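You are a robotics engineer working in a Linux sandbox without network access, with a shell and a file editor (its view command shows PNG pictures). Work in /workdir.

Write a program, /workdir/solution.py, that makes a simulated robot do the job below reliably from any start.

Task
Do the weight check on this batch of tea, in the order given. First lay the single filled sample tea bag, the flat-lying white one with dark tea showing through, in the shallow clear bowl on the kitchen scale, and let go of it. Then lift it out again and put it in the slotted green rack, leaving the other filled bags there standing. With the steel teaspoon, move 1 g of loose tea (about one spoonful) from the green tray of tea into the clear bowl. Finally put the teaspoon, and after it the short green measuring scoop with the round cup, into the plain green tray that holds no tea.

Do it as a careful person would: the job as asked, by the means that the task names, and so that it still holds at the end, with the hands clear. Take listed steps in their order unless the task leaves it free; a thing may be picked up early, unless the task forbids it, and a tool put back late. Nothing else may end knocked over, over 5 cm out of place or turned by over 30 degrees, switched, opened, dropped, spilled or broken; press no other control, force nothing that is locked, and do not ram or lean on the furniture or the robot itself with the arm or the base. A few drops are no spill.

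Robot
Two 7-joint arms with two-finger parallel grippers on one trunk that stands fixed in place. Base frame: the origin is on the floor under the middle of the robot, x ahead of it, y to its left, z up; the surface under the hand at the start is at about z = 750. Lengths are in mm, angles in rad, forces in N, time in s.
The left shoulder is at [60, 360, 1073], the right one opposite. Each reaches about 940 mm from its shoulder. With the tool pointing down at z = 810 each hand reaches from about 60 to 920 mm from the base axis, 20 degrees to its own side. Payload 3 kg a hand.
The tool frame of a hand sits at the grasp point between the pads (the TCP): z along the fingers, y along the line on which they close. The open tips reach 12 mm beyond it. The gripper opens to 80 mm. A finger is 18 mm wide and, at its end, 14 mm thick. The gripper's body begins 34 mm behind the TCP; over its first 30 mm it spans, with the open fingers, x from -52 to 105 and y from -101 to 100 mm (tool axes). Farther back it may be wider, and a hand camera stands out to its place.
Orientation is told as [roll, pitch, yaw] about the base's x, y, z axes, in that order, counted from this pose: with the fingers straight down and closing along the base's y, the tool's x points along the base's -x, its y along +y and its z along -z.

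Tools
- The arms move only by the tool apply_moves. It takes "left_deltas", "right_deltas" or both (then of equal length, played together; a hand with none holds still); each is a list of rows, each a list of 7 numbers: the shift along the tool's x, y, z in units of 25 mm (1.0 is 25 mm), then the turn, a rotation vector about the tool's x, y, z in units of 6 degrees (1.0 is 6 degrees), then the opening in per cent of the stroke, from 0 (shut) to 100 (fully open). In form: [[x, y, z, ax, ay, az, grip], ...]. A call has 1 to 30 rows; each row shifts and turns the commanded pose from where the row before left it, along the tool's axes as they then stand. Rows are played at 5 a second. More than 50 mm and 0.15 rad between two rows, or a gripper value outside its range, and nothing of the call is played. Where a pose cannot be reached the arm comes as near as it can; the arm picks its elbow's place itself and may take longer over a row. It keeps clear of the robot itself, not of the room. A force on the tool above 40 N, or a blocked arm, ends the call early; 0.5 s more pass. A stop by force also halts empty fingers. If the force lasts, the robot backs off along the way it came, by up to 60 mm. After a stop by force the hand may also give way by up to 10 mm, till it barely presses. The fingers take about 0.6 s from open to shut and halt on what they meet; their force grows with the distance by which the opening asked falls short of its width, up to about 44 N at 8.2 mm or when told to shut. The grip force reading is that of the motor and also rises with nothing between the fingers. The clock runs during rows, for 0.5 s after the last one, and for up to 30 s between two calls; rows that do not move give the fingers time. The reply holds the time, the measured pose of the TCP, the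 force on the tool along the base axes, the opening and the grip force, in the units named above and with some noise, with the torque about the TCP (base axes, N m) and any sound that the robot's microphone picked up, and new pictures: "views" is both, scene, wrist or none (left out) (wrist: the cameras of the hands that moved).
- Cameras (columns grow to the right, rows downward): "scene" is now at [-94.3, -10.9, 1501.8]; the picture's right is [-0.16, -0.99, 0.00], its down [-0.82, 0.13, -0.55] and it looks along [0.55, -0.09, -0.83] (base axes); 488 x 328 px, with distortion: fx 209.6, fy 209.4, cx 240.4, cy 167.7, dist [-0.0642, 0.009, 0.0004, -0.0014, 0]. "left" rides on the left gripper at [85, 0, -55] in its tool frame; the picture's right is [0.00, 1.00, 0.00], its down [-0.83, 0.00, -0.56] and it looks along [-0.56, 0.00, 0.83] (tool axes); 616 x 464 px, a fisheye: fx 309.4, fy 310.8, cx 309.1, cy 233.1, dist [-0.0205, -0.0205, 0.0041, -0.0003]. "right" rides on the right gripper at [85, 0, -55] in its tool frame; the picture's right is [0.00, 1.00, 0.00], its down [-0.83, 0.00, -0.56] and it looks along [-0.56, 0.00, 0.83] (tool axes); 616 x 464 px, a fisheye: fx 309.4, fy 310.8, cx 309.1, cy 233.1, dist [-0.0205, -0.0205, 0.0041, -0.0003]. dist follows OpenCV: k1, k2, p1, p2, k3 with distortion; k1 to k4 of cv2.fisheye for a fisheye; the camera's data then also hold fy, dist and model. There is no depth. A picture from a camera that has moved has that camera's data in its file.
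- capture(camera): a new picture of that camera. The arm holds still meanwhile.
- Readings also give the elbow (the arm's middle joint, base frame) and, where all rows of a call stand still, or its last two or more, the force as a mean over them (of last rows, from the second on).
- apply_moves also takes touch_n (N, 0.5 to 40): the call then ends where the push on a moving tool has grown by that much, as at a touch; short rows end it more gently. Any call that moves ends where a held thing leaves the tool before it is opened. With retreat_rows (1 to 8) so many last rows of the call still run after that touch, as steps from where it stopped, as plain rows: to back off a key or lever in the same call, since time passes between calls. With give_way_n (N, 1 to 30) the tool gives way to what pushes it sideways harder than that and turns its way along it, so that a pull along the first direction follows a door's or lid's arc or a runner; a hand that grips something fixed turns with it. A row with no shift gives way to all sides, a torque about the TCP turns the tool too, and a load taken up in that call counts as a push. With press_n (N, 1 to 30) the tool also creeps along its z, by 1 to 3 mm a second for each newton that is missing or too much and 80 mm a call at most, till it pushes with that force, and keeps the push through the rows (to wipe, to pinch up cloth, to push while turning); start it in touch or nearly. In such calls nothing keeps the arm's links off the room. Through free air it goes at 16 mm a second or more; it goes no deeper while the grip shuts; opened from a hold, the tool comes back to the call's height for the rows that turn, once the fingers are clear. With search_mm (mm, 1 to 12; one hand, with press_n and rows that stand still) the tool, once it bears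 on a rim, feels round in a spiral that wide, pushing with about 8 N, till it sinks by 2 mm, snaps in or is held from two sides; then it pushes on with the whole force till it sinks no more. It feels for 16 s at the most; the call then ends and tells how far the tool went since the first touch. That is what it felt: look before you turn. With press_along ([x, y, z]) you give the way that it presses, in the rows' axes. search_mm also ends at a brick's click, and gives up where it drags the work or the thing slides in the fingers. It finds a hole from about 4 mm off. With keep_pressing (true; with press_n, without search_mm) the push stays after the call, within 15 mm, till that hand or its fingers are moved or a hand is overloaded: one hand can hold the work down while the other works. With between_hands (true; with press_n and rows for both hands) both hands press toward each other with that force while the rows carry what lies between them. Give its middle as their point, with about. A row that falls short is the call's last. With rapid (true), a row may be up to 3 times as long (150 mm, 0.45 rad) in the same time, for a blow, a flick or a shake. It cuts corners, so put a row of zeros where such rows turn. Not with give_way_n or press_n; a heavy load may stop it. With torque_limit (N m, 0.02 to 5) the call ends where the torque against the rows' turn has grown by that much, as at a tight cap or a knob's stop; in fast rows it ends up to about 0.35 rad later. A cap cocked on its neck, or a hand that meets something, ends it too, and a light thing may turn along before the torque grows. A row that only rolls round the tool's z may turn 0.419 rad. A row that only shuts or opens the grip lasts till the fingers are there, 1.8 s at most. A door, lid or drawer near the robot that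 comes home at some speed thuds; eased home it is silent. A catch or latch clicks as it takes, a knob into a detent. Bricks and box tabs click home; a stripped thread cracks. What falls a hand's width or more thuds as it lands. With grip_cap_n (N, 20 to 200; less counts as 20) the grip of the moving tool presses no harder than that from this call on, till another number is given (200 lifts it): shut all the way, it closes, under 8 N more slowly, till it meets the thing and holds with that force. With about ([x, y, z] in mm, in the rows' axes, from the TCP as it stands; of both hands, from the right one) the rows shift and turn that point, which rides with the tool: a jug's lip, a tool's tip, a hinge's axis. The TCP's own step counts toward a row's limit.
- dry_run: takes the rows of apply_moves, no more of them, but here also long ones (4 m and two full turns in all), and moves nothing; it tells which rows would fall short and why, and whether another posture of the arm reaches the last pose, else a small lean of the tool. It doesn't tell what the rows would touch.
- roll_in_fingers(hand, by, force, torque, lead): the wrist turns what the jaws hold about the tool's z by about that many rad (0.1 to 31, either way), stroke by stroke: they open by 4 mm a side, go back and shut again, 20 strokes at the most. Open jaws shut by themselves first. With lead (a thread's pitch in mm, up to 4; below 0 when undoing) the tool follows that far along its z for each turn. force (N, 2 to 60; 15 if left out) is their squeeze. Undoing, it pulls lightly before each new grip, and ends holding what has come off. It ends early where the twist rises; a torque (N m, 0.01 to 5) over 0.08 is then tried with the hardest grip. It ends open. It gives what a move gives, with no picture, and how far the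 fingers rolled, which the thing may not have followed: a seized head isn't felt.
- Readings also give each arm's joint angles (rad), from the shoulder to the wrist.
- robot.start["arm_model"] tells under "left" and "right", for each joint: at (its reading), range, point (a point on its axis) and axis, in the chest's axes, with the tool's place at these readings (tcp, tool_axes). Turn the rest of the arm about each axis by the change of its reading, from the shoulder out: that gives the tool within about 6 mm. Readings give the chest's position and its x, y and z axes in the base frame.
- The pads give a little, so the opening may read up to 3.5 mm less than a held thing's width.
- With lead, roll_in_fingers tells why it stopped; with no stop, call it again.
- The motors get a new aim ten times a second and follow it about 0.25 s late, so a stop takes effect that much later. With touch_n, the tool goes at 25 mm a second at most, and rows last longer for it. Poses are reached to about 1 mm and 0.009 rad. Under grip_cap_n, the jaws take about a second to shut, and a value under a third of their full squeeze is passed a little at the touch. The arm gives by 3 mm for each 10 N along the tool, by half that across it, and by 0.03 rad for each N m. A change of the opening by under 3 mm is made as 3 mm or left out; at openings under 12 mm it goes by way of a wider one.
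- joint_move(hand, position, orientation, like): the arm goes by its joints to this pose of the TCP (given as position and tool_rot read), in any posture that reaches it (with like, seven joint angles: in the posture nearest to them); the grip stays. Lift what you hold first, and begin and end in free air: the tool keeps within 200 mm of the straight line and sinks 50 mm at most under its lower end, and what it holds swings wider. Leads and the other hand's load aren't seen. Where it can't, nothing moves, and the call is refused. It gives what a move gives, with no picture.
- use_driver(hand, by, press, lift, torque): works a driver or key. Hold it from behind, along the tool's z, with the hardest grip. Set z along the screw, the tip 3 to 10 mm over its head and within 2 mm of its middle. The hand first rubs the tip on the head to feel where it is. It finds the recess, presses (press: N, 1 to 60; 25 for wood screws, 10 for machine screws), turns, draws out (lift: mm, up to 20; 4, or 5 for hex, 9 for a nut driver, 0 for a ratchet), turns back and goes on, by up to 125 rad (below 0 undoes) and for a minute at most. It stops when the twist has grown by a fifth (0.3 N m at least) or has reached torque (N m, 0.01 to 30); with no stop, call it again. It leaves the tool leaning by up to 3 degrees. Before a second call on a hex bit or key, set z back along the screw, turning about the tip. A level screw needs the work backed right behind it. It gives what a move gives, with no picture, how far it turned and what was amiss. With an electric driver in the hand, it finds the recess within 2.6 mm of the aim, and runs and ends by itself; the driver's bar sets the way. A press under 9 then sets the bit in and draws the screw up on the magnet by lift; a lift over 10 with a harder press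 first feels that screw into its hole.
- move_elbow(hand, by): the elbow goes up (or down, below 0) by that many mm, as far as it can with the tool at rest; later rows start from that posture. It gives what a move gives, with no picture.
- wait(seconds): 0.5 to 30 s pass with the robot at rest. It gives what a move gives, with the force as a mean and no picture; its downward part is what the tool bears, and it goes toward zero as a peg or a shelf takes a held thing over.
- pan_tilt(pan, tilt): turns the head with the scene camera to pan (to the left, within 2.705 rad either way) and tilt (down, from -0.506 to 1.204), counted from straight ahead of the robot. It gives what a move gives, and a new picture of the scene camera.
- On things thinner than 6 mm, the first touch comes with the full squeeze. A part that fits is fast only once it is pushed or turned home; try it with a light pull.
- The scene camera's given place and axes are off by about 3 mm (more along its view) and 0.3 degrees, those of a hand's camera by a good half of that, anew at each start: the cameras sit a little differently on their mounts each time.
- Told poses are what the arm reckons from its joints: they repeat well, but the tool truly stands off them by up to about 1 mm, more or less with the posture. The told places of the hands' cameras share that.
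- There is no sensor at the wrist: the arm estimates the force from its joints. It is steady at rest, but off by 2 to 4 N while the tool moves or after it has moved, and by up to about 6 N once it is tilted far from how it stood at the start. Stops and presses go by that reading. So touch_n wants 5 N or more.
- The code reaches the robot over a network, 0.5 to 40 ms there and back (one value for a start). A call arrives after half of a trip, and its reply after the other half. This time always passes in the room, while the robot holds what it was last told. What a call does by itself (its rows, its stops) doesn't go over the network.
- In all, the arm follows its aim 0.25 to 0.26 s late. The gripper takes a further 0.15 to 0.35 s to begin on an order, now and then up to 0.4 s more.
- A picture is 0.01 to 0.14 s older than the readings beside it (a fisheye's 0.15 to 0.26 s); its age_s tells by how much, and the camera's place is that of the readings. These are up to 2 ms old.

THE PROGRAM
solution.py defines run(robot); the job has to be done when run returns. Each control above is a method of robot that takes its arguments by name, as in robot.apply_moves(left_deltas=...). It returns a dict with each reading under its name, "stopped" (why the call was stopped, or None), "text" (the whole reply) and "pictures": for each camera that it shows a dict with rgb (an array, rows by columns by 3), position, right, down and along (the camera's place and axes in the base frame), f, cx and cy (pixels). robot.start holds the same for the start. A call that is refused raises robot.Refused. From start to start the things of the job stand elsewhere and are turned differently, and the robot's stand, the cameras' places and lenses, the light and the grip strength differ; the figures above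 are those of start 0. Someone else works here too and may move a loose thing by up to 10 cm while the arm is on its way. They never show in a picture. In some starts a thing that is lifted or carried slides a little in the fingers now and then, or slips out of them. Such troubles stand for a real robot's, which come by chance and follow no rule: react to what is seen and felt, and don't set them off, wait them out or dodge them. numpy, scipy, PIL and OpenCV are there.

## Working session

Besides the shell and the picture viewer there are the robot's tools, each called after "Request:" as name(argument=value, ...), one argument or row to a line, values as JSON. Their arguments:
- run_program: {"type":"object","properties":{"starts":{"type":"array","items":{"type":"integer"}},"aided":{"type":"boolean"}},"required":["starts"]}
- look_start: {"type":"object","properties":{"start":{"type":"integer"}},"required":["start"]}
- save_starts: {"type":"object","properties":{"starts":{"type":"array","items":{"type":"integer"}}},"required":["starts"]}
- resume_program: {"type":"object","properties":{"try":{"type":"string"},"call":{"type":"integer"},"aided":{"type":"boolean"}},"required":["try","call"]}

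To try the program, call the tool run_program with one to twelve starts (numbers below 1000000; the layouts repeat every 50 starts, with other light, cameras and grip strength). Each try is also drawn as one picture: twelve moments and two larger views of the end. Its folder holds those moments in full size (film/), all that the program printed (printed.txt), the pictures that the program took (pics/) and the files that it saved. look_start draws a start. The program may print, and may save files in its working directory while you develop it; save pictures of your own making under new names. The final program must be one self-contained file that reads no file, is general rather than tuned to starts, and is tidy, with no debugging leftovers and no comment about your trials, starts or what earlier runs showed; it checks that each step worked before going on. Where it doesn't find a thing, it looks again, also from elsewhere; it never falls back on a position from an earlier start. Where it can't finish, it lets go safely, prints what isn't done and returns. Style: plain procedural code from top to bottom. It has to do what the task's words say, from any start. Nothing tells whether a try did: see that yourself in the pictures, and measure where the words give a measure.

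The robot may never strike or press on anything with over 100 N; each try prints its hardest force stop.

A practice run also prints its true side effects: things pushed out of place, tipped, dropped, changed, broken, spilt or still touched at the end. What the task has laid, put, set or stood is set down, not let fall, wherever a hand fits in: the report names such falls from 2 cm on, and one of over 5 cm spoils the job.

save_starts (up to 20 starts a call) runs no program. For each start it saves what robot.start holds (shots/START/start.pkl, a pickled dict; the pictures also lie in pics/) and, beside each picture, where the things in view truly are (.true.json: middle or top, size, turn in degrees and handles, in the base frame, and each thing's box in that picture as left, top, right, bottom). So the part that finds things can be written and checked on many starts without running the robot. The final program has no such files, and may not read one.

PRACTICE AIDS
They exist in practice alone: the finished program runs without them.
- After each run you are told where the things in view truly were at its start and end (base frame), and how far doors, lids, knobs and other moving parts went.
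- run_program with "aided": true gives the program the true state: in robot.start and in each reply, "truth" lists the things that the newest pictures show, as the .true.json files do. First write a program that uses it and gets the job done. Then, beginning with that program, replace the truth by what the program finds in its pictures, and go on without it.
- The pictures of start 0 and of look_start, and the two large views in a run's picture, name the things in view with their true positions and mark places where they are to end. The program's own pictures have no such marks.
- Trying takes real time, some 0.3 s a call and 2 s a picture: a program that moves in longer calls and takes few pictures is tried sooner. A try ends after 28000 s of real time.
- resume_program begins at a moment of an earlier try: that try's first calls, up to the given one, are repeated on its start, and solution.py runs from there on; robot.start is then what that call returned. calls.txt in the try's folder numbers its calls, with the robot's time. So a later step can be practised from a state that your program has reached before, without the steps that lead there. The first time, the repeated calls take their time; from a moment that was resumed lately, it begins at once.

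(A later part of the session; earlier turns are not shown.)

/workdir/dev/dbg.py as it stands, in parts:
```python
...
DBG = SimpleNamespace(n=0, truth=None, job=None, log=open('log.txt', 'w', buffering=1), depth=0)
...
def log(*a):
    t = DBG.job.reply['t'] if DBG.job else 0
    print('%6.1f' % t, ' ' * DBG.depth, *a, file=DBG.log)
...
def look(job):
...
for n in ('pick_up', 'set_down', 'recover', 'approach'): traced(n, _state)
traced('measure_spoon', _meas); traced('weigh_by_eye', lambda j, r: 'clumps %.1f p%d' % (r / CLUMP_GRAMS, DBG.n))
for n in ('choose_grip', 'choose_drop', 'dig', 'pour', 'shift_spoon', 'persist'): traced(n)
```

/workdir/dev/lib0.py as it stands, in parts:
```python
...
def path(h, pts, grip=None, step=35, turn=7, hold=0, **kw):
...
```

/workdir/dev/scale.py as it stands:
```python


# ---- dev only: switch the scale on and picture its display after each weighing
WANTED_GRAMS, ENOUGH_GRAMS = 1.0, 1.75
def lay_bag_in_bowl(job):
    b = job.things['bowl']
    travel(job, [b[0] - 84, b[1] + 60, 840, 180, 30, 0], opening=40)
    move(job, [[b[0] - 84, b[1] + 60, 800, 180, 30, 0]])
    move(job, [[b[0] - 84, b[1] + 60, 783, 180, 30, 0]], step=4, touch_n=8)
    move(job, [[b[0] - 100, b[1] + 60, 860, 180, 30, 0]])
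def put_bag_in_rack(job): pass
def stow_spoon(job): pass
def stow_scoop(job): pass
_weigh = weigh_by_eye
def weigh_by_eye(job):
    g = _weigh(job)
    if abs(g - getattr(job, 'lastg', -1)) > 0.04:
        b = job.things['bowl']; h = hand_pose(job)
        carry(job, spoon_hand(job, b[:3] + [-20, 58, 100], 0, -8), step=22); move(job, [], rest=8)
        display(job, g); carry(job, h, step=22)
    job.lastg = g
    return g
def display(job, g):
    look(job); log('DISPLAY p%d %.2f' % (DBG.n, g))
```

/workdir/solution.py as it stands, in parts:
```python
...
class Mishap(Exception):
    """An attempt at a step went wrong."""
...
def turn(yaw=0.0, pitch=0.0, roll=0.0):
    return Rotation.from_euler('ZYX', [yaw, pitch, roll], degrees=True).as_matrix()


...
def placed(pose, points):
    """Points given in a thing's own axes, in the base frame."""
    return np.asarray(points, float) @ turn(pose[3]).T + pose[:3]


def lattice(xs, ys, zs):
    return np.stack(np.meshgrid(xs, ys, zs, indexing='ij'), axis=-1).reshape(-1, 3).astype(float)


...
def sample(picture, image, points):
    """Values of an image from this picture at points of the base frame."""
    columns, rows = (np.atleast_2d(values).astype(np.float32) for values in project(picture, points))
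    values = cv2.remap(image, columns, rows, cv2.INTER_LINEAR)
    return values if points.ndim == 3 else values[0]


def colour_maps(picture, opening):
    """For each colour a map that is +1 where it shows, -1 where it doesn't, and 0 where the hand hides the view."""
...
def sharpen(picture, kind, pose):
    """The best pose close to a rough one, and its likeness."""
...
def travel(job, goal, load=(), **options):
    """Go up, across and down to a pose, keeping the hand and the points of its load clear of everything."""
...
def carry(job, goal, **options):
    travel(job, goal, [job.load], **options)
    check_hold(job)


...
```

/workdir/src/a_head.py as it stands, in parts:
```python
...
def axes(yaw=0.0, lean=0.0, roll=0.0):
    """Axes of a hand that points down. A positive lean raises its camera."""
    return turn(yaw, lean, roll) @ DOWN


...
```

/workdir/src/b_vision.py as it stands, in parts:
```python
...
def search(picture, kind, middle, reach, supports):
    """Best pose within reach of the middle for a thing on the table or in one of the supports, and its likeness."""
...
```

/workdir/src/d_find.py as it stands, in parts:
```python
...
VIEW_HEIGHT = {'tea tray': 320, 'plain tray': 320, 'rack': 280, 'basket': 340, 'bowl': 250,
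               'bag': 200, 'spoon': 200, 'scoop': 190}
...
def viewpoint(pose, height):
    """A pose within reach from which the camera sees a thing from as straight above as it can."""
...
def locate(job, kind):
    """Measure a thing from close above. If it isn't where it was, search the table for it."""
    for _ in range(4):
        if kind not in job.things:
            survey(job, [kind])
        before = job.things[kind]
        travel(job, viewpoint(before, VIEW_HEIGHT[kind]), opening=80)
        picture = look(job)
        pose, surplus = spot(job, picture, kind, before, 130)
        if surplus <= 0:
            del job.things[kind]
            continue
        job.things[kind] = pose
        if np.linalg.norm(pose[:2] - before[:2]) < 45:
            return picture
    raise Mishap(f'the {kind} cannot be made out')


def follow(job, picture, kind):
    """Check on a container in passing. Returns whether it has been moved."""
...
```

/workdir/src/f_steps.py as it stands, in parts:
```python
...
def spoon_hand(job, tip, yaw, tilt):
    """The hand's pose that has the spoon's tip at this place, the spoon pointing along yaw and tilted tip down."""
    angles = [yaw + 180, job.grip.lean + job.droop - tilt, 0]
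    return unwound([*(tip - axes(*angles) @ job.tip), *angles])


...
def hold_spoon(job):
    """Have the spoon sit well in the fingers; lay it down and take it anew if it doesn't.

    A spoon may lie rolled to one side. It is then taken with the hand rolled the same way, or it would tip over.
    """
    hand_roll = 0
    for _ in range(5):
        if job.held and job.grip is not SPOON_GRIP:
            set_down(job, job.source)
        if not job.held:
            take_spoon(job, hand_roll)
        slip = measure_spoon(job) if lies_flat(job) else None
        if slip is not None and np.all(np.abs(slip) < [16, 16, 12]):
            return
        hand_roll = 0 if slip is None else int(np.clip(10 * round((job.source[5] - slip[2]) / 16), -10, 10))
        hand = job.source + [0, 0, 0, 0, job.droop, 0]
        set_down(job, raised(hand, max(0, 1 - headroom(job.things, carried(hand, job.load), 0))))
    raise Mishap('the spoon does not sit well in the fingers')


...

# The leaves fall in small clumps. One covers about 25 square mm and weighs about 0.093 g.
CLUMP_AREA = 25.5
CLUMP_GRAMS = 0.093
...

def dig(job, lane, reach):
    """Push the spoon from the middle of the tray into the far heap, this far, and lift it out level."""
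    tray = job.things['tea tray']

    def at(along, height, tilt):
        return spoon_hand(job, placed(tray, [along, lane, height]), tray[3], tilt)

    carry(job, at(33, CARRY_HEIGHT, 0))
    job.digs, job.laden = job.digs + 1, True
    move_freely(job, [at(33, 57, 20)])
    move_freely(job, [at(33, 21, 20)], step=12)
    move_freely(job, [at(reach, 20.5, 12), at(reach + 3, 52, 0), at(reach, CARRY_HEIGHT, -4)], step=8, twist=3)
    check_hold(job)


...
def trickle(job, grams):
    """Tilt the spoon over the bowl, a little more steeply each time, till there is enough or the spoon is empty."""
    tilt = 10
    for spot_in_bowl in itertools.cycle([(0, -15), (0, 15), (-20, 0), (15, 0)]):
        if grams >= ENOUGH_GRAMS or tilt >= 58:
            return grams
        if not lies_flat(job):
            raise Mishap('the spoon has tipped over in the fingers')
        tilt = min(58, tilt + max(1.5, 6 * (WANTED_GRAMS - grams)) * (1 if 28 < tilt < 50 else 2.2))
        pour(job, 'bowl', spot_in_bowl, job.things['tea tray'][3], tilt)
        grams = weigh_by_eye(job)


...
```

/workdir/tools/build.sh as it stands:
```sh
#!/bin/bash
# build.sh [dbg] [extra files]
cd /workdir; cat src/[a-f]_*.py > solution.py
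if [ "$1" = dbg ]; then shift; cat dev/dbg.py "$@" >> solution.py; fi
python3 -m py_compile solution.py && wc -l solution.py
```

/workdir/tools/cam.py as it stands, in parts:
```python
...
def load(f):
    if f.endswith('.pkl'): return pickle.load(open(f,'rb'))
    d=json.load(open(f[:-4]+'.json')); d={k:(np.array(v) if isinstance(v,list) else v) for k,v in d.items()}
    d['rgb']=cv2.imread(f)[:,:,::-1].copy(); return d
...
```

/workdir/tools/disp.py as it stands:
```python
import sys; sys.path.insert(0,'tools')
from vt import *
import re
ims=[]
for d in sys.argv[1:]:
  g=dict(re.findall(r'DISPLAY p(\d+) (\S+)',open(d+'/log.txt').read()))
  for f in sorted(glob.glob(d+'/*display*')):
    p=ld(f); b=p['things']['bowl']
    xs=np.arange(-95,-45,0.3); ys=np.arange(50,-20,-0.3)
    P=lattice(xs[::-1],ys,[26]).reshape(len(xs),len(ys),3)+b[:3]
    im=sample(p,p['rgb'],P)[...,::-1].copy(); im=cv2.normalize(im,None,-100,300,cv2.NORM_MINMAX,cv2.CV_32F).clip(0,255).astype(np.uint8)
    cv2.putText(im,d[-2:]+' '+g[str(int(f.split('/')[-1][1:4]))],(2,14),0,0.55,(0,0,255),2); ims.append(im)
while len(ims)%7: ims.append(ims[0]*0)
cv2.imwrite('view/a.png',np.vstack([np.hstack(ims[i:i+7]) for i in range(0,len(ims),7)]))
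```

```bash
cd /workdir && cat > tools/sub.py <<'E'
def sub(f,*pairs):
    s=open(f).read()
    for a,b in pairs:
        assert s.count(a)>=1,(f,a)
        s=s.replace(a,b)
    open(f,'w').write(s)
def cut(f,a,b,new):
    s=open(f).read(); i=s.index(a); j=s.index(b,i); open(f,'w').write(s[:i]+new+s[j:])
E
python3 - <<'E'
import sys; sys.path.insert(0,'tools')
from sub import *
cut('src/f_steps.py','# The leaves fall in small','def dig(','''# The leaves fall in small clumps. One of them shades about 41 square mm of the bowl and weighs about 0.093 g.
GRAMS_PER_AREA = 0.093 / 41
WANTED_GRAMS = 1.0
ENOUGH_GRAMS = 0.9
CARRY_HEIGHT = 109
POUR_HEIGHT = 54
STEEPEST = 62


def shaded_area(picture, bowl):
    """Area of the bowl that the leaves cover, counted by the light they take away, so that blur doesn't matter."""
    steps = np.arange(-76, 76.1, 0.5)
    points = lattice(steps, steps, [0]).reshape(len(steps), len(steps), 3)
    radius = np.hypot(points[..., 0], points[..., 1])
    points[..., 2] = np.interp(radius, [45, 60, 70, 79], [37, 44, 55, 70])
    light = sample(picture, picture['rgb'].mean(axis=2).astype(np.float32), points + bowl[:3])
    blank = cv2.medianBlur(cv2.morphologyEx(light, cv2.MORPH_CLOSE, np.ones((61, 61))).astype(np.uint8), 21)
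    _, blobs = cv2.connectedComponents(((light < 0.75 * blank) & (radius < 72)).astype(np.uint8))
    leaves = np.isin(blobs, blobs[(light < 0.5 * blank) & (blobs > 0)])
    leaves = cv2.dilate(leaves.astype(np.uint8), np.ones((7, 7))) > 0
    bare = (~leaves & (radius < 72)).astype(np.float32)
    blank = cv2.GaussianBlur(light * bare, (0, 0), 10)[leaves] / (cv2.GaussianBlur(bare, (0, 0), 10)[leaves] + 1e-9)
    return np.sum(1 - (light[leaves] / blank) ** 2.2) / 4


def weigh_by_eye(job):
    """Grams of tea in the bowl. The spoon stays over the tea tray meanwhile."""
    tray, bowl = job.things['tea tray'], job.things['bowl']
    x, y, _ = (bowl[:3] - tray[:3]) @ turn(tray[3])
    carry(job, spoon_hand(job, placed(tray, [np.clip(x + 25, -80, 80), np.sign(y) * 50, CARRY_HEIGHT]), tray[3], -4), step=22)
    picture = look(job)
    follow(job, picture, 'bowl')
    bowl, score = sharpen(picture, 'bowl', job.things['bowl'])
    if score < 0.4:
        locate(job, 'bowl')
        raise Mishap('the bowl was not where it had been')
    return GRAMS_PER_AREA * shaded_area(picture, bowl)


''')
sub('src/f_steps.py',
("""    for spot_in_bowl in itertools.cycle([(0, -15), (0, 15), (-20, 0), (15, 0)]):
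        if grams >= ENOUGH_GRAMS or tilt >= 58:""","""    for spot_in_bowl in itertools.cycle([(-6, -17), (-6, 15), (-26, 0)]):
        if grams >= ENOUGH_GRAMS or tilt >= STEEPEST:"""),
("tilt = min(58, tilt + max(1.5, 6 * (WANTED_GRAMS - grams)) * (1 if 28 < tilt < 50 else 2.2))",
 "tilt = min(STEEPEST, tilt + max(2.5, 6 * (WANTED_GRAMS - grams)) * (2.2 if tilt < 30 else 1))"),
("np.abs(slip) < [16, 16, 12]","np.abs(slip) < [6.5, 12, 12]"))
sub('src/d_find.py',("travel(job, viewpoint(before, VIEW_HEIGHT[kind]), opening=80)","travel(job, viewpoint(before, VIEW_HEIGHT[kind]), opening=None if job.held else 80)"))
sub('dev/dbg.py',("(r / CLUMP_GRAMS, DBG.n)","(r / GRAMS_PER_AREA / 41, DBG.n)"))
sub('dev/scale.py',("1.0, 1.75","1.0, 3.2"),("b[0] - 84, b[1] + 60, 840, 180, 30","b[0] - 100, b[1] + 60, 840, 180, 45"),("b[0] - 84, b[1] + 60, 800, 180, 30","b[0] - 88, b[1] + 60, 797, 180, 45"),
("b[0] - 84, b[1] + 60, 783, 180, 30","b[0] - 88, b[1] + 60, 780, 180, 45"),("b[0] - 100, b[1] + 60, 860, 180, 30","b[0] - 120, b[1] + 60, 860, 180, 45"),
("[-20, 58, 100], 0, -8","[-85, 100, 100], 0, -8"),("    job.lastg = g\n","    job.lastg = g; globals()['WANTED_GRAMS'] = g + 0.6\n"))
sub('tools/disp.py',("np.arange(-95,-45,0.3); ys=np.arange(50,-20,-0.3)","np.arange(-85,-45,0.3); ys=np.arange(45,-5,-0.3)"),("%7","%11"),("i+7","i+11"),("len(ims),7","len(ims),11"))
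E
tools/build.sh && python3 - <<'E'
import sys,glob,pickle
exec(open('solution.py').read())
for d,L in {'013_start9':{13:0,17:2,20:4,24:6,26:7,44:8,48:9,53:10,55:13,65:14},'012_start7':{24:0,25:2,41:4,43:12},'012_start1':{22:0,23:1,25:3,29:5,31:9},'012_start0':{26:0,27:4}}.items():
    o=[]
    for i,n in L.items():
        p=pickle.load(open(glob.glob(f'runs/{d}/p{i:03d}*')[0],'rb')); p['maps']=colour_maps(p,6); b,_=sharpen(p,'bowl',p['things']['bowl'])
        o.append('%d:%.1f'%(n,shaded_area(p,b)/41))
    print(d,*o)
E
tools/build.sh dbg dev/scale.py
```

```text
981 solution.py
013_start9 0:0.0 2:2.0 4:3.9 6:5.8 7:6.8 8:8.0 9:9.0 10:10.0 13:12.4 14:13.7
012_start7 0:0.0 2:1.9 4:4.1 12:11.9
012_start1 0:0.0 1:1.0 3:2.9 5:4.8 9:8.9
012_start0 0:0.0 4:3.9
1077 solution.py
```

Request:
run_program(
  starts=[4,7],
  aided=true,
)

```text
start 4: the program ran to its end; ended at 1230 s after 750 calls; force stops 0; side effects: scale power was changed; scale power was pressed out of turn; picture: runs/014_start4/film.png
truly, at the start (base frame, mm): sample tea bag middle [540.0, 17.0, 757.0], turned -90.0 degrees; weighing bowl middle [679.0, -364.0, 801.0], turned -90.0 degrees; slotted rack middle [751.0, 215.0, 781.0], turned -90.0 degrees; teaspoon middle [505.0, -115.0, 757.0], turned 3.0 degrees; tea tray middle [752.0, -180.0, 780.0], turned -88.0 degrees; bright green tray middle [741.0, -14.0, 780.0], turned -87.0 degrees; measuring scoop middle [479.0, -360.0, 763.0], turned 37.0 degrees; filled tea bag middle [653.0, 123.0, 825.0], turned -89.0 degrees; filled tea bag middle [673.0, 124.0, 825.0], turned -90.0 degrees; filled tea bag middle [660.0, 200.0, 825.0], turned -89.0 degrees; filled tea bag middle [690.0, 123.0, 824.0], turned -89.0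 degrees; filled tea bag middle [677.0, 199.0, 826.0], turned -91.0 degrees; filled tea bag middle [707.0, 122.0, 826.0], turned -90.0 degrees; filled tea bag middle [697.0, 199.0, 824.0], turned -89.0 degrees; filled tea bag middle [728.0, 123.0, 825.0], turned -91.0 degrees; filled tea bag middle [715.0, 197.0, 825.0], turned -89.0 degrees
truly, at the end (base frame, mm): sample tea bag middle [540.0, 17.0, 757.0], turned -90.0 degrees; weighing bowl middle [679.0, -364.0, 801.0], turned -90.0 degrees; slotted rack middle [751.0, 215.0, 781.0], turned -90.0 degrees; teaspoon middle [523.0, -123.0, 757.0], turned -10.0 degrees; tea tray middle [752.0, -180.0, 780.0], turned -89.0 degrees; bright green tray middle [741.0, -14.0, 780.0], turned -87.0 degrees; measuring scoop middle [479.0, -360.0, 763.0], turned 37.0 degrees; power button middle [595.0, -331.0, 772.0], slid to -0.0 (shut 0.0, open 2.0); tare button middle [589.0, -351.0, 772.0], slid to -0.0 (shut 0.0, open 2.0); kitchen scale middle [656.0, -358.0, 766.0], turned -105.0 degrees; empty tea bag middle [627.0, -506.0, 758.0]; empty tea bag middle [637.0, -516.0, 757.0]; pink basket middle [697.0, -512.0, 786.0], turned -91.0 degrees; empty tea bag middle [716.0, -515.0, 797.0]; bag bundle middle [745.0, -514.0, 798.0], turned -91.0 degrees; filled tea bag middle [667.0, 274.0, 826.0], turned -89.0 degrees
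truly, parts that move: tare button slides from 0 (shut) to 2 (open) mm: -0 at the start, -0 to -0 on the way, -0 at the end; power button slides from 0 (shut) to 2 (open) mm: -0 at the start, -0 to 1.5 on the way, -0 at the end
dose_tea: the spoon does not sit well in the fingers
tea in the bowl: about 3.23 g
done

start 7: the program ran to its end; ended at 1408 s after 853 calls; force stops 0; side effects: scale power was changed; scale power was pressed out of turn; picture: runs/014_start7/film.png
truly, at the start (base frame, mm): sample tea bag middle [490.0, 67.0, 757.0], turned -90.0 degrees; weighing bowl middle [629.0, -314.0, 801.0], turned -90.0 degrees; slotted rack middle [701.0, 265.0, 781.0], turned -90.0 degrees; teaspoon middle [504.0, -53.0, 757.0], turned 88.0 degrees; tea tray middle [702.0, -130.0, 780.0], turned -88.0 degrees; bright green tray middle [691.0, 36.0, 780.0], turned -87.0 degrees; measuring scoop middle [451.0, -335.0, 763.0], turned 69.0 degrees; filled tea bag middle [640.0, 173.0, 824.0], turned -89.0 degrees; filled tea bag middle [657.0, 172.0, 826.0], turned -90.0 degrees; filled tea bag middle [623.0, 174.0, 825.0], turned -90.0 degrees; filled tea bag middle [678.0, 173.0, 825.0], turned -91.0 degrees; filled tea bag middle [603.0, 173.0, 825.0], turned -89.0 degrees; filled tea bag middle [695.0, 173.0, 825.0], turned -90.0 degrees; filled tea bag middle [647.0, 249.0, 824.0], turned -89.0 degrees; filled tea bag middle [627.0, 249.0, 826.0], turned -91.0 degrees; filled tea bag middle [717.0, 174.0, 824.0], turned -91.0 degrees
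truly, at the end (base frame, mm): sample tea bag middle [490.0, 67.0, 757.0], turned -90.0 degrees; weighing bowl middle [584.0, -310.0, 801.0], turned -86.0 degrees; slotted rack middle [701.0, 265.0, 781.0], turned -90.0 degrees; teaspoon middle [432.0, -84.0, 757.0], turned 55.0 degrees; tea tray middle [702.0, -130.0, 780.0], turned -88.0 degrees; bright green tray middle [691.0, 36.0, 780.0], turned -87.0 degrees; measuring scoop middle [451.0, -335.0, 763.0], turned 69.0 degrees; tare button middle [539.0, -301.0, 772.0], slid to -0.0 (shut 0.0, open 2.0); power button middle [545.0, -281.0, 772.0], slid to -0.0 (shut 0.0, open 2.0); kitchen scale middle [606.0, -308.0, 766.0], turned -105.0 degrees; empty tea bag middle [576.0, -452.0, 756.0]; empty tea bag middle [577.0, -456.0, 758.0]; empty tea bag middle [587.0, -466.0, 757.0]; empty tea bag middle [666.0, -465.0, 797.0]; pink basket middle [647.0, -462.0, 786.0], turned -91.0 degrees; bag bundle middle [695.0, -464.0, 798.0], turned -91.0 degrees
truly, parts that move: tare button slides from 0 (shut) to 2 (open) mm: -0 at the start, -0 to -0 on the way, -0 at the end; power button slides from 0 (shut) to 2 (open) mm: -0 at the start, -0 to 1.3 on the way, -0 at the end
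dose_tea: stopped in row 3 (right hand): the held thing left the tool; the commanded pose is now the measured one
tea in the bowl: about 3.24 g
done
```

```bash
cd /workdir && cat > tools/lg.py <<'E'
# compact log: lg.py dir [regex to keep]
import sys,re
keep=sys.argv[2] if len(sys.argv)>2 else 'dig|measure|!!|recover|set_down|pick_up|follow|shift_spoon|calib|force on the tool passed|blocked|spot pic spoon.* 130'
for d in sys.argv[1].split(','):
    print('==',d); cur=[];tilt=None
    for l in open(f'runs/{d}/log.txt'):
        m=re.search(r'pour bowl \(.*\) \S+ (\S+) ->',l)
        if m: tilt=float(m[1]); continue
        m=re.search(r'clumps (\S+)',l)
        if m: cur.append(('%.0f:'%tilt if tilt else '')+m[1]); tilt=None; continue
        if re.search(keep,l):
            if cur: print('         ',' '.join(cur)); cur=[]
            l=re.sub(r' elbow \[.*','',l.rstrip()); l=re.sub(r'\s+',' ',l).replace('-> None ','').replace('[ ','[')
            if 'spot pic' in l: l=re.sub(r'pic (\w+( \w+)?) \[.*?\]',r'\1',l)
            print(l[:170])
    if cur: print('         ',' '.join(cur))
E
python3 tools/lg.py 014_start4,014_start7 'dig|measure|!!|recover|follow|shift_spoon|calib|force on the tool passed|blocked|spot pic spoon.* 130|approach'; python3 tools/disp.py runs/014_start4 runs/014_start7
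```

```text
== 014_start4
 52.0 calibrate_camera shift [-0.1 -1.3 -0.4] bowl err [-1.1 -0.1]
 72.9 spot spoon 130 -> ([505.8 -116.2 750. 2.9] 0.20) p10 err [0.8 -1.2 -0.1] tilt 0
 80.0 approach spoon .. -> grip([-15. 0. 16.] spin 180 lean 20 roll 0) hand [490.4 -117.4 820.8 183. 20. 0.1] open 29.8 f 0
 91.2 measure_spoon -> [-0. -0.5 -4.2] p12 truetilt 1 mytilt -0.8 open 5.9
          0.0
 108.7 dig 0 82 -> None
          18:2.7 26:2.7 34:4.1 37:4.1 41:4.1 45:4.1 48:6.0 52:11.7 55:11.6 59:16.3 62:17.6
 277.9 measure_spoon -> [4. 0.1 -4.7] p32 truetilt 0 mytilt 0.6 open 5.9
 286.9 dig -30 68 -> None
          18:17.6 26:17.5 34:17.3 37:17.6 41:19.3 45:18.9 48:20.1 52:20.0 55:20.2 59:20.2 62:21.1
 434.3 measure_spoon -> [8.3 0.6 -4.9] p47 truetilt 3 mytilt 0.1 open 6.2
 447.4 spot spoon 130 -> ([513.3 -116.2 750. 2.9] 0.15) p48 err [0.3 -1.2 -0.1] tilt 0
 454.6 approach spoon .. -> grip([-15. 0. 16.] spin 180 lean 20 roll 0) hand [498.6 -117.2 821.5 182.9 20.1 0.1] open 29.4 f 0
 465.4 measure_spoon -> [0.7 0.2 -3.4] p50 truetilt 1 mytilt -0.2 open 5.9
 474.3 dig 30 68 -> None
          18:21.9 26:21.8 34:22.1 37:21.7 41:23.1 45:23.6 48:23.8 52:23.5 55:24.7 59:24.7 62:24.9
 636.0 measure_spoon -> [4.6 0.9 -4.1] p66 truetilt 1 mytilt 0.4 open 5.9
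 645.2 dig 0 81 -> None
          18:25.7 26:26.1 34:25.9 37:26.2 41:26.1 45:27.4 48:27.6 52:27.7 55:27.9 59:27.8 62:27.8
 788.7 measure_spoon -> [9.4 1.5 -3.4] p80 truetilt 3 mytilt 0.4 open 6.2
 801.5 spot spoon 130 -> ([521.7 -113.3 750. 3.8] 0.07) p81 err [0.7 -0.3 0.8] tilt 13
 808.6 approach spoon .. -> grip([-15. 0. 16.] spin 180 lean 20 roll 0) hand [506.8 -114.5 821.6 183.9 20.1 -0.2] open 29.4 f 0
 819.3 measure_spoon -> [0.9 0.9 -14.9] p83 truetilt 11 mytilt 1.1 open 5.9
 832.3 spot spoon 130 -> ([521.6 -114.3 750. 2.5] 0.07) p84 err [0.6 -0.3 0.5] tilt 13
 839.5 approach spoon .. -> grip([-15. 0. 18.] spin 180 lean 20 roll 10) hand [506.5 -115.5 822.9 182.1 20.4 9.6] open 20.1 f 0
 850.5 measure_spoon -> [1.9 3.4 15.2] p86 truetilt 12 mytilt 3.6 open 5.6
 863.7 spot spoon 130 -> ([521.5 -115.3 750. 0.7] 0.08) p87 err [0.5 -0.3 0.7] tilt 13
 870.7 approach spoon .. -> grip([-15. 0. 16.] spin 180 lean 20 roll 0) hand [505.7 -115.5 820.9 180.6 20.1 0. ] open 29.8 f 0
 881.4 measure_spoon -> [0.7 1.5 -16.1] p89 truetilt 12 mytilt 1.7 open 5.6
 894.4 spot spoon 130 -> ([522.7 -116.8 750. -0.8] 0.08) p90 err [0.7 -0.8 0.2] tilt 13
 901.2 approach spoon .. -> grip([-15. 0. 18.] spin 180 lean 20 roll 10) hand [507.5 -116.8 823.3 178.9 20.2 9.8] open 19.8 f 0
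 912.3 measure_spoon -> [1.1 3.7 15.8] p92 truetilt 13 mytilt 3.8 open 5.6
 920.6 recover hand [506.8 -118.3 853.9 180.2 23.8 9.9] open 17.4 f 0
 933.1 spot spoon 130 -> ([523.5 -118.3 750. -0.9] 0.06) p95 err [1.5 -0.3 1.1] tilt 13
 940.0 approach spoon .. -> grip([-15. 0. 16.] spin 180 lean 20 roll 0) hand [508.8 -118.4 820.9 179.5 19.8 0.4] open 29.4 f 0
 961.2 spot spoon 130 -> ([518.3 -123.7 750. -13.7] 0.12) p97 err [0.3 -1.7 -1.7] tilt 23
 967.7 approach spoon .. -> grip([-15. 0. 16.] spin 180 lean 20 roll 0) hand [503. -119.9 819.9 166.2 20.1 -0.2] open 30.4 f 0
 978.8 measure_spoon -> [-0.3 0.9 16.7] p99 truetilt 19 mytilt 1.1 open 5.6
 991.3 spot spoon 130 -> ([518.6 -124.2 750. -11.6] 0.16) p100 err [0.6 -1.2 -1.6] tilt 18
 998.0 approach spoon .. -> grip([-15. 0. 18.] spin 180 lean 20 roll -10) hand [503.1 -121.5 823.3 168. 20. -10.2] open 20.1 f 0
1008.8 measure_spoon -> [0.3 3.6 -3.7] p102 truetilt 0 mytilt 3.6 open 5.9
          27.7
1019.9 dig -30 77 -> None
          18:27.5 26:27.5 34:27.2 37:27.6 41:27.7 45:28.4 48:28.7 52:28.5 55:33.3 59:33.9 62:34.1
1171.3 measure_spoon -> [4.8 4.1 -7.3] p118 truetilt 3 mytilt 0.6 open 6.2
1180.6 dig 30 77 -> None
          18:34.1 26:34.7
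1218.1 measure_spoon -> [5.8 4.7 -7.2] p122 truetilt 3 mytilt 0.3 open 6.2
== 014_start7
 51.9 calibrate_camera shift [2. 1.2 -1.3] bowl err [-0.6 1. ]
 72.6 spot spoon 130 -> ([504.4 -51.9 750. 88.1] 0.21) p10 err [0.4 1.1 0.1] tilt 0
 77.9 approach spoon .. -> grip([11. 0. 18.] spin 0 lean 0 roll -15) hand [505.1 -41.6 823.1 88.3 -0.1 -15.1] open 20.4 f 0
 94.4 shift_spoon pic -> None
 97.0 spot spoon 130 -> ([460.9 -52.6 750. 44.5] 0.26) p12 err [-0.1 1.4 -1.5] tilt 18
 105.8 approach spoon .. -> grip([-15. 0. 16.] spin 180 lean 20 roll 0) hand [450.3 -63.4 821.3 224.3 19.8 0. ] open 30.2 f 0
 117.3 measure_spoon -> [0.1 1.7 15.3] p14 truetilt 17 mytilt 1.7 open 6.0
 133.1 spot spoon 130 -> ([461.6 -52.7 750. 45.5] 0.25) p15 err [-0.4 1.3 -1.5] tilt 18
 142.0 approach spoon .. -> grip([-15. 0. 18.] spin 180 lean 20 roll -10) hand [451. -63.7 823.9 225.4 19.8 -9.9] open 20.4 f 0
 153.4 measure_spoon -> [0.1 4. -7.9] p17 truetilt 5 mytilt 4.0 open 5.6
          0.0
 170.8 dig 0 82 -> None
          18:0.0 26:0.0 34:2.0 37:2.1 41:2.1 45:3.3 48:5.7 52:6.6 55:6.5 59:6.8 62:6.7
 328.3 measure_spoon -> [-6.7 24.1 -8.1] p35 truetilt 17 mytilt 20.0 open 5.4
 344.2 spot spoon 130 -> ([457.2 -53.4 750. 51.7] 0.26) p36 err [0.2 0.6 -0.3] tilt 5
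 353.2 approach spoon .. -> grip([-15. 0. 16.] spin 180 lean 20 roll 0) hand [448. -65.7 821.8 231.5 19.8 -0.2] open 30.0 f 0
 365.0 measure_spoon -> [-2.2 5.4 -1.2] p38 truetilt 5 mytilt 5.2 open 6.2
 373.7 dig -30 68 -> None
          18:6.5 26:7.9 34:7.8
 418.5 follow pic bowl -> True p43
          37:7.9 41:8.7
 445.5 follow pic bowl -> True p46
          45:8.6 48:8.7 52:8.6 55:8.3 59:8.2 62:8.0
 512.2 measure_spoon -> [-19.9 33.3 -12.6] p52 truetilt 21 mytilt 27.6 open 4.8
 528.1 spot spoon 130 -> ([447.6 -64.8 750. 51.5] 0.18) p53 err [0.6 1.2 0.5] tilt 0
 537.1 approach spoon .. -> grip([-15. 0. 18.] spin 180 lean 20 roll 10) hand [438.2 -76.2 822.5 231.9 20.3 10.2] open 19.8 f 0
 548.6 measure_spoon -> [0.1 4.8 15.3] p55 truetilt 15 mytilt 4.7 open 5.6
 564.6 spot spoon 130 -> ([448.9 -64.7 750. 50.8] 0.16) p56 err [-0.1 1.3 -0.2] tilt 0
 573.5 approach spoon .. -> grip([-15. 0. 16.] spin 180 lean 20 roll 0) hand [439.8 -76.2 821.3 230.7 20. 0.2] open 30.4 f 0
 585.4 measure_spoon -> [-0.9 3.1 -4.8] p58 truetilt 2 mytilt 2.6 open 6.0
 594.3 dig 30 68 -> None
          18:8.2 26:9.3 34:9.1 37:12.7 41:12.8 45:12.8 48:12.6 52:12.5 55:16.3 59:16.5 62:16.4
 739.5 measure_spoon -> [-7. 25.8 -4. ] p73 truetilt 19 mytilt 22.4 open 5.4
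 755.5 spot spoon 130 -> ([446.6 -67. 750. 51.8] 0.19) p74 err [-0.4 1. -0.2] tilt 0
 764.5 approach spoon .. -> grip([-15. 0. 16.] spin 180 lean 20 roll 0) hand [437.9 -78.2 821.4 231.5 20.5 0. ] open 30.2 f 0
 776.5 measure_spoon -> [-0.3 1.3 -4.6] p76 truetilt 1 mytilt 1.2 open 6.0
 785.7 dig 0 81 -> None
          18:16.7 26:16.4 34:17.6 37:17.6 41:17.6 45:17.6 48:17.6 52:17.6 55:18.6 59:22.3 62:22.2
 931.1 measure_spoon -> [0.6 8.8 7.5] p91 truetilt 8 mytilt 7.7 open 6.0
 940.2 dig -30 77 -> None
          18:21.9 26:22.0 34:22.1 37:22.0 41:22.0 45:24.0 48:24.2 52:24.7 55:24.6 59:24.7 62:24.9
1082.2 measure_spoon -> [-12.5 32.6 -7.8] p105 truetilt 19 mytilt 23.4 open 5.0
1098.6 spot spoon 130 -> ([441.7 -72.6 750. 52.1] 0.18) p106 err [-0.3 1.4 0.1] tilt 0
1107.6 approach spoon .. -> grip([-15. 0. 16.] spin 180 lean 20 roll 0) hand [433.1 -84.4 820.9 231.8 20. 0.1] open 30.2 f 0
1116.8 pick_up spoon .. !! Mishap('stopped in row 3 (right hand): the held thing left the tool; the commanded pose is now the measured one')
1120.3 recover hand [432.3 -85.4 835.1 232.7 19.9 0.1] open 30.0 f 0
1135.2 spot spoon 130 -> ([439.1 -74.2 750. 53.3] 0.20) p110 err [0.1 0.8 0.3] tilt 0
1144.2 approach spoon .. -> grip([-15. 0. 16.] spin 180 lean 20 roll 0) hand [430.3 -86.6 821.7 233.4 20.1 0.2] open 30.4 f 0
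1156.0 measure_spoon -> [-0.1 0.8 -4.3] p112 truetilt 0 mytilt 0.7 open 6.0
          25.2
1166.5 dig 30 77 -> None
          18:25.7 26:25.5 34:25.6 37:28.3 41:28.4 45:28.4 48:29.0 52:33.7 55:33.3 59:33.6 62:33.3
1319.3 measure_spoon -> [-9.2 23.5 -6.3] p129 truetilt 18 mytilt 22.2 open 5.2
1335.5 spot spoon 130 -> ([435.4 -79.6 750. 53.3] 0.22) p130 err [0.4 0.4 0.3] tilt 0
1344.6 approach spoon .. -> grip([-15. 0. 16.] spin 180 lean 20 roll 0) hand [427.4 -90.9 820.8 233.2 20.4 0. ] open 30.4 f 0
1356.7 measure_spoon -> [-0.5 0.5 -3.2] p132 truetilt 1 mytilt 0.5 open 6.2
1366.0 dig 0 90 -> None
          18:34.9
1393.2 measure_spoon -> [-1.6 6.8 -0.1] p135 truetilt 5 mytilt 6.5 open 6.2
```

View /workdir/view/a.png

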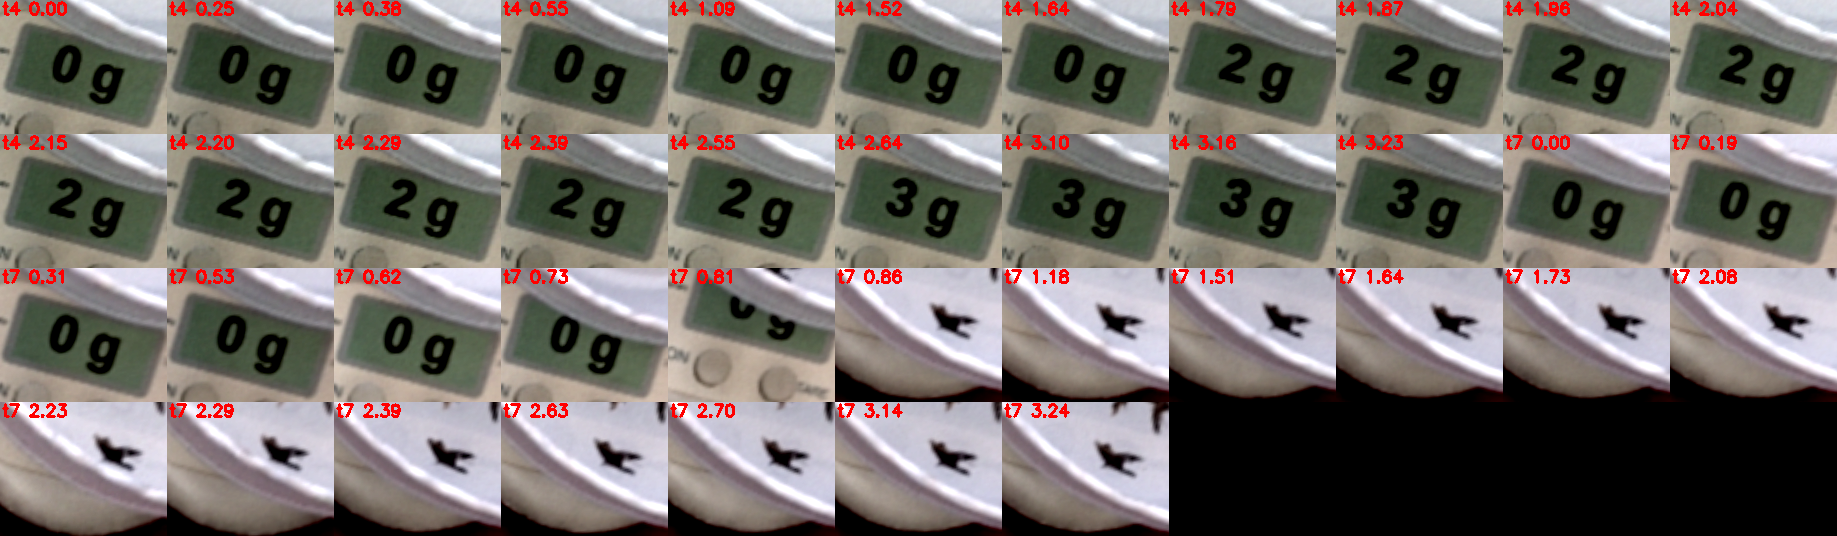

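```bash
cd /workdir
cat > tools/sp.py <<'E'
import sys,pickle,glob,numpy as np
exec(open('src/a_head.py').read())
for d in sys.argv[1:]:
    print(d); o=[]
    for f in sorted(glob.glob(d+'/p*.pkl')):
        if not any(k in f for k in('weigh','measure')): continue
        p=pickle.load(open(f,'rb')); l=p['last']; t=[t for t in p['truth'] or [] if t['name']=='teaspoon']
        if not t: continue
        t=t[0]; h=p['hand']; c=(np.array(t['centre'])-h[:3])@axes(*h[3:])
        o.append('%s%s t%.0f o%.1f (%.0f,%.0f) l%.0f tilt%d'%('\n' if 'meas' in f else '',f.split('/')[-1][1:4],l['t'],l['right_opening'],c[0],c[2],h[4]-20,t['tilt']))
    print(' | '.join(o))
E
python3 tools/sp.py runs/014_start7 | cut -c1-560
```

```text
runs/014_start7

014 t117 o6.0 (11,13) l-0 tilt17 | 
017 t153 o5.6 (10,16) l-0 tilt5 | 018 t157 o5.6 (10,16) l8 tilt9 | 020 t182 o5.6 (9,16) l8 tilt9 | 021 t191 o5.6 (10,16) l8 tilt9 | 022 t202 o5.6 (10,17) l8 tilt7 | 024 t219 o6.0 (10,17) l8 tilt7 | 025 t229 o6.0 (9,19) l8 tilt3 | 026 t240 o6.0 (6,19) l8 tilt7 | 028 t258 o5.8 (5,20) l8 tilt9 | 030 t276 o5.8 (4,20) l8 tilt13 | 032 t294 o5.8 (5,20) l8 tilt10 | 033 t306 o5.6 (2,19) l8 tilt12 | 034 t318 o5.4 (-1,16) l8 tilt12 | 
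035 t328 o5.4 (-0,17) l4 tilt17 | 
038 t365 o6.2 (8,14) l0 tilt5 | 039 t384 o5.6 (2,15) l9 tilt5 | 040 t393 o5.2 (-4,14) l9 tilt11 | 042 t408 o5.2 (-4,14) l9 tilt11 | 043 t418 o5.0 (-7,13) l9 tilt15 | 044 t429 o5.0 (-7,13) l9 tilt15 | 046 t446 o4.8 (-10,11) l9 tilt19 | 047 t456 o4.8 (-10,11) l9 tilt19 | 048 t467 o4.8 (-10,10) l10 tilt18 | 049 t478 o4.8 (-10,11) l9 tilt19 | 050 t490 o4.8 (-10,11) l9 tilt18 | 051 t501 o4.8 (-9,11) l9 tilt18 | 
052 t512 o4.8 (-12,8) l6 tilt21 | 
055 t549 o5.6 (9,16) l0 tilt15 | 
058 t585 o6.0 (10,14) l1 tilt2 | 059 t604 o5.6 (7,15) l7 tilt2 | 060 t614 o5.6 (8,15) l7 tilt2 | 062 t629 o5.6 (8,15) l7 tilt2 | 063 t640 o5.8 (7,15) l7 tilt5 | 065 t656 o5.6 (6,17) l7 tilt5 | 066 t666 o5.6 (3,17) l7 tilt8 | 067 t677 o5.6 (4,16) l7 tilt7 | 068 t688 o5.6 (4,17) l7 tilt8 | 069 t699 o5.6 (4,16) l7 tilt7 | 071 t717 o5.6 (3,17) l7 tilt10 | 072 t728 o5.6 (1,17) l7 tilt13 | 
073 t740 o5.4 (-1,17) l3 tilt19 | 
076 t776 o6.0 (11,13) l0 tilt1 | 077 t796 o6.0 (11,14) l5 tilt4 | 078 t805 o6.0 (11,14) l5 tilt3 | 079 t814 o6.0 (10,14) l5 tilt2 | 081 t831 o6.0 (10,15) l5 tilt2 | 082 t841 o6.0 (10,14) l5 tilt2 | 083 t852 o6.0 (10,15) l5 tilt2 | 084 t863 o5.8 (10,15) l5 tilt2 | 085 t874 o5.8 (10,15) l5 tilt2 | 086 t885 o5.8 (10,15) l5 tilt4 | 088 t903 o5.8 (11,15) l5 tilt4 | 090 t920 o6.0 (9,16) l5 tilt6 | 
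091 t931 o6.0 (10,16) l1 tilt8 | 092 t950 o5.6 (2,15) l13 tilt2 | 093 t959 o5.6 (2,15) l13 tilt2 | 094 t968 o5.6 (2,16) l13 tilt2 | 095 t979 o5.4 (-1,15) l13 tilt5 | 096 t989 o5.2 (-2,15) l13 tilt8 | 097 t1000 o5.2 (-6,14) l13 tilt13 | 099 t1018 o5.2 (-5,14) l13 tilt12 | 100 t1029 o5.2 (-5,14) l13 tilt13 | 102 t1048 o5.0 (-7,13) l13 tilt15 | 103 t1060 o5.0 (-7,12) l13 tilt16 | 104 t1071 o5.0 (-6,13) l13 tilt15 | 
105 t1082 o5.0 (-6,13) l9 tilt19 | 
112 t1156 o6.0 (10,12) l0 tilt0 | 113 t1159 o6.0 (10,13) l5 tilt5 | 114 t1177 o6.0 (9,13) l5 tilt3 | 116 t1192 o5.6 (8,15) l5 tilt5 | 117 t1202 o5.6 (8,15) l5 tilt5 | 118 t1212 o5.6 (7,16) l5 tilt5 | 120 t1229 o5.8 (7,17) l5 tilt5 | 121 t1239 o5.6 (6,16) l5 tilt7 | 122 t1250 o5.4 (0,16) l5 tilt15 | 124 t1267 o5.6 (0,16) l5 tilt15 | 126 t1285 o5.6 (-0,15) l5 tilt15 | 127 t1297 o5.2 (-3,15) l5 tilt15 | 128 t1308 o5.2 (-3,14) l5 tilt15 | 
129 t1319 o5.2 (-2,15) l1 tilt18 | 
132 t1357 o6.2 (10,13) l-0 tilt1 | 133 t1376 o6.2 (11,13) l4 tilt5 | 
135 t1393 o6.2 (8,14) l0 tilt5
```

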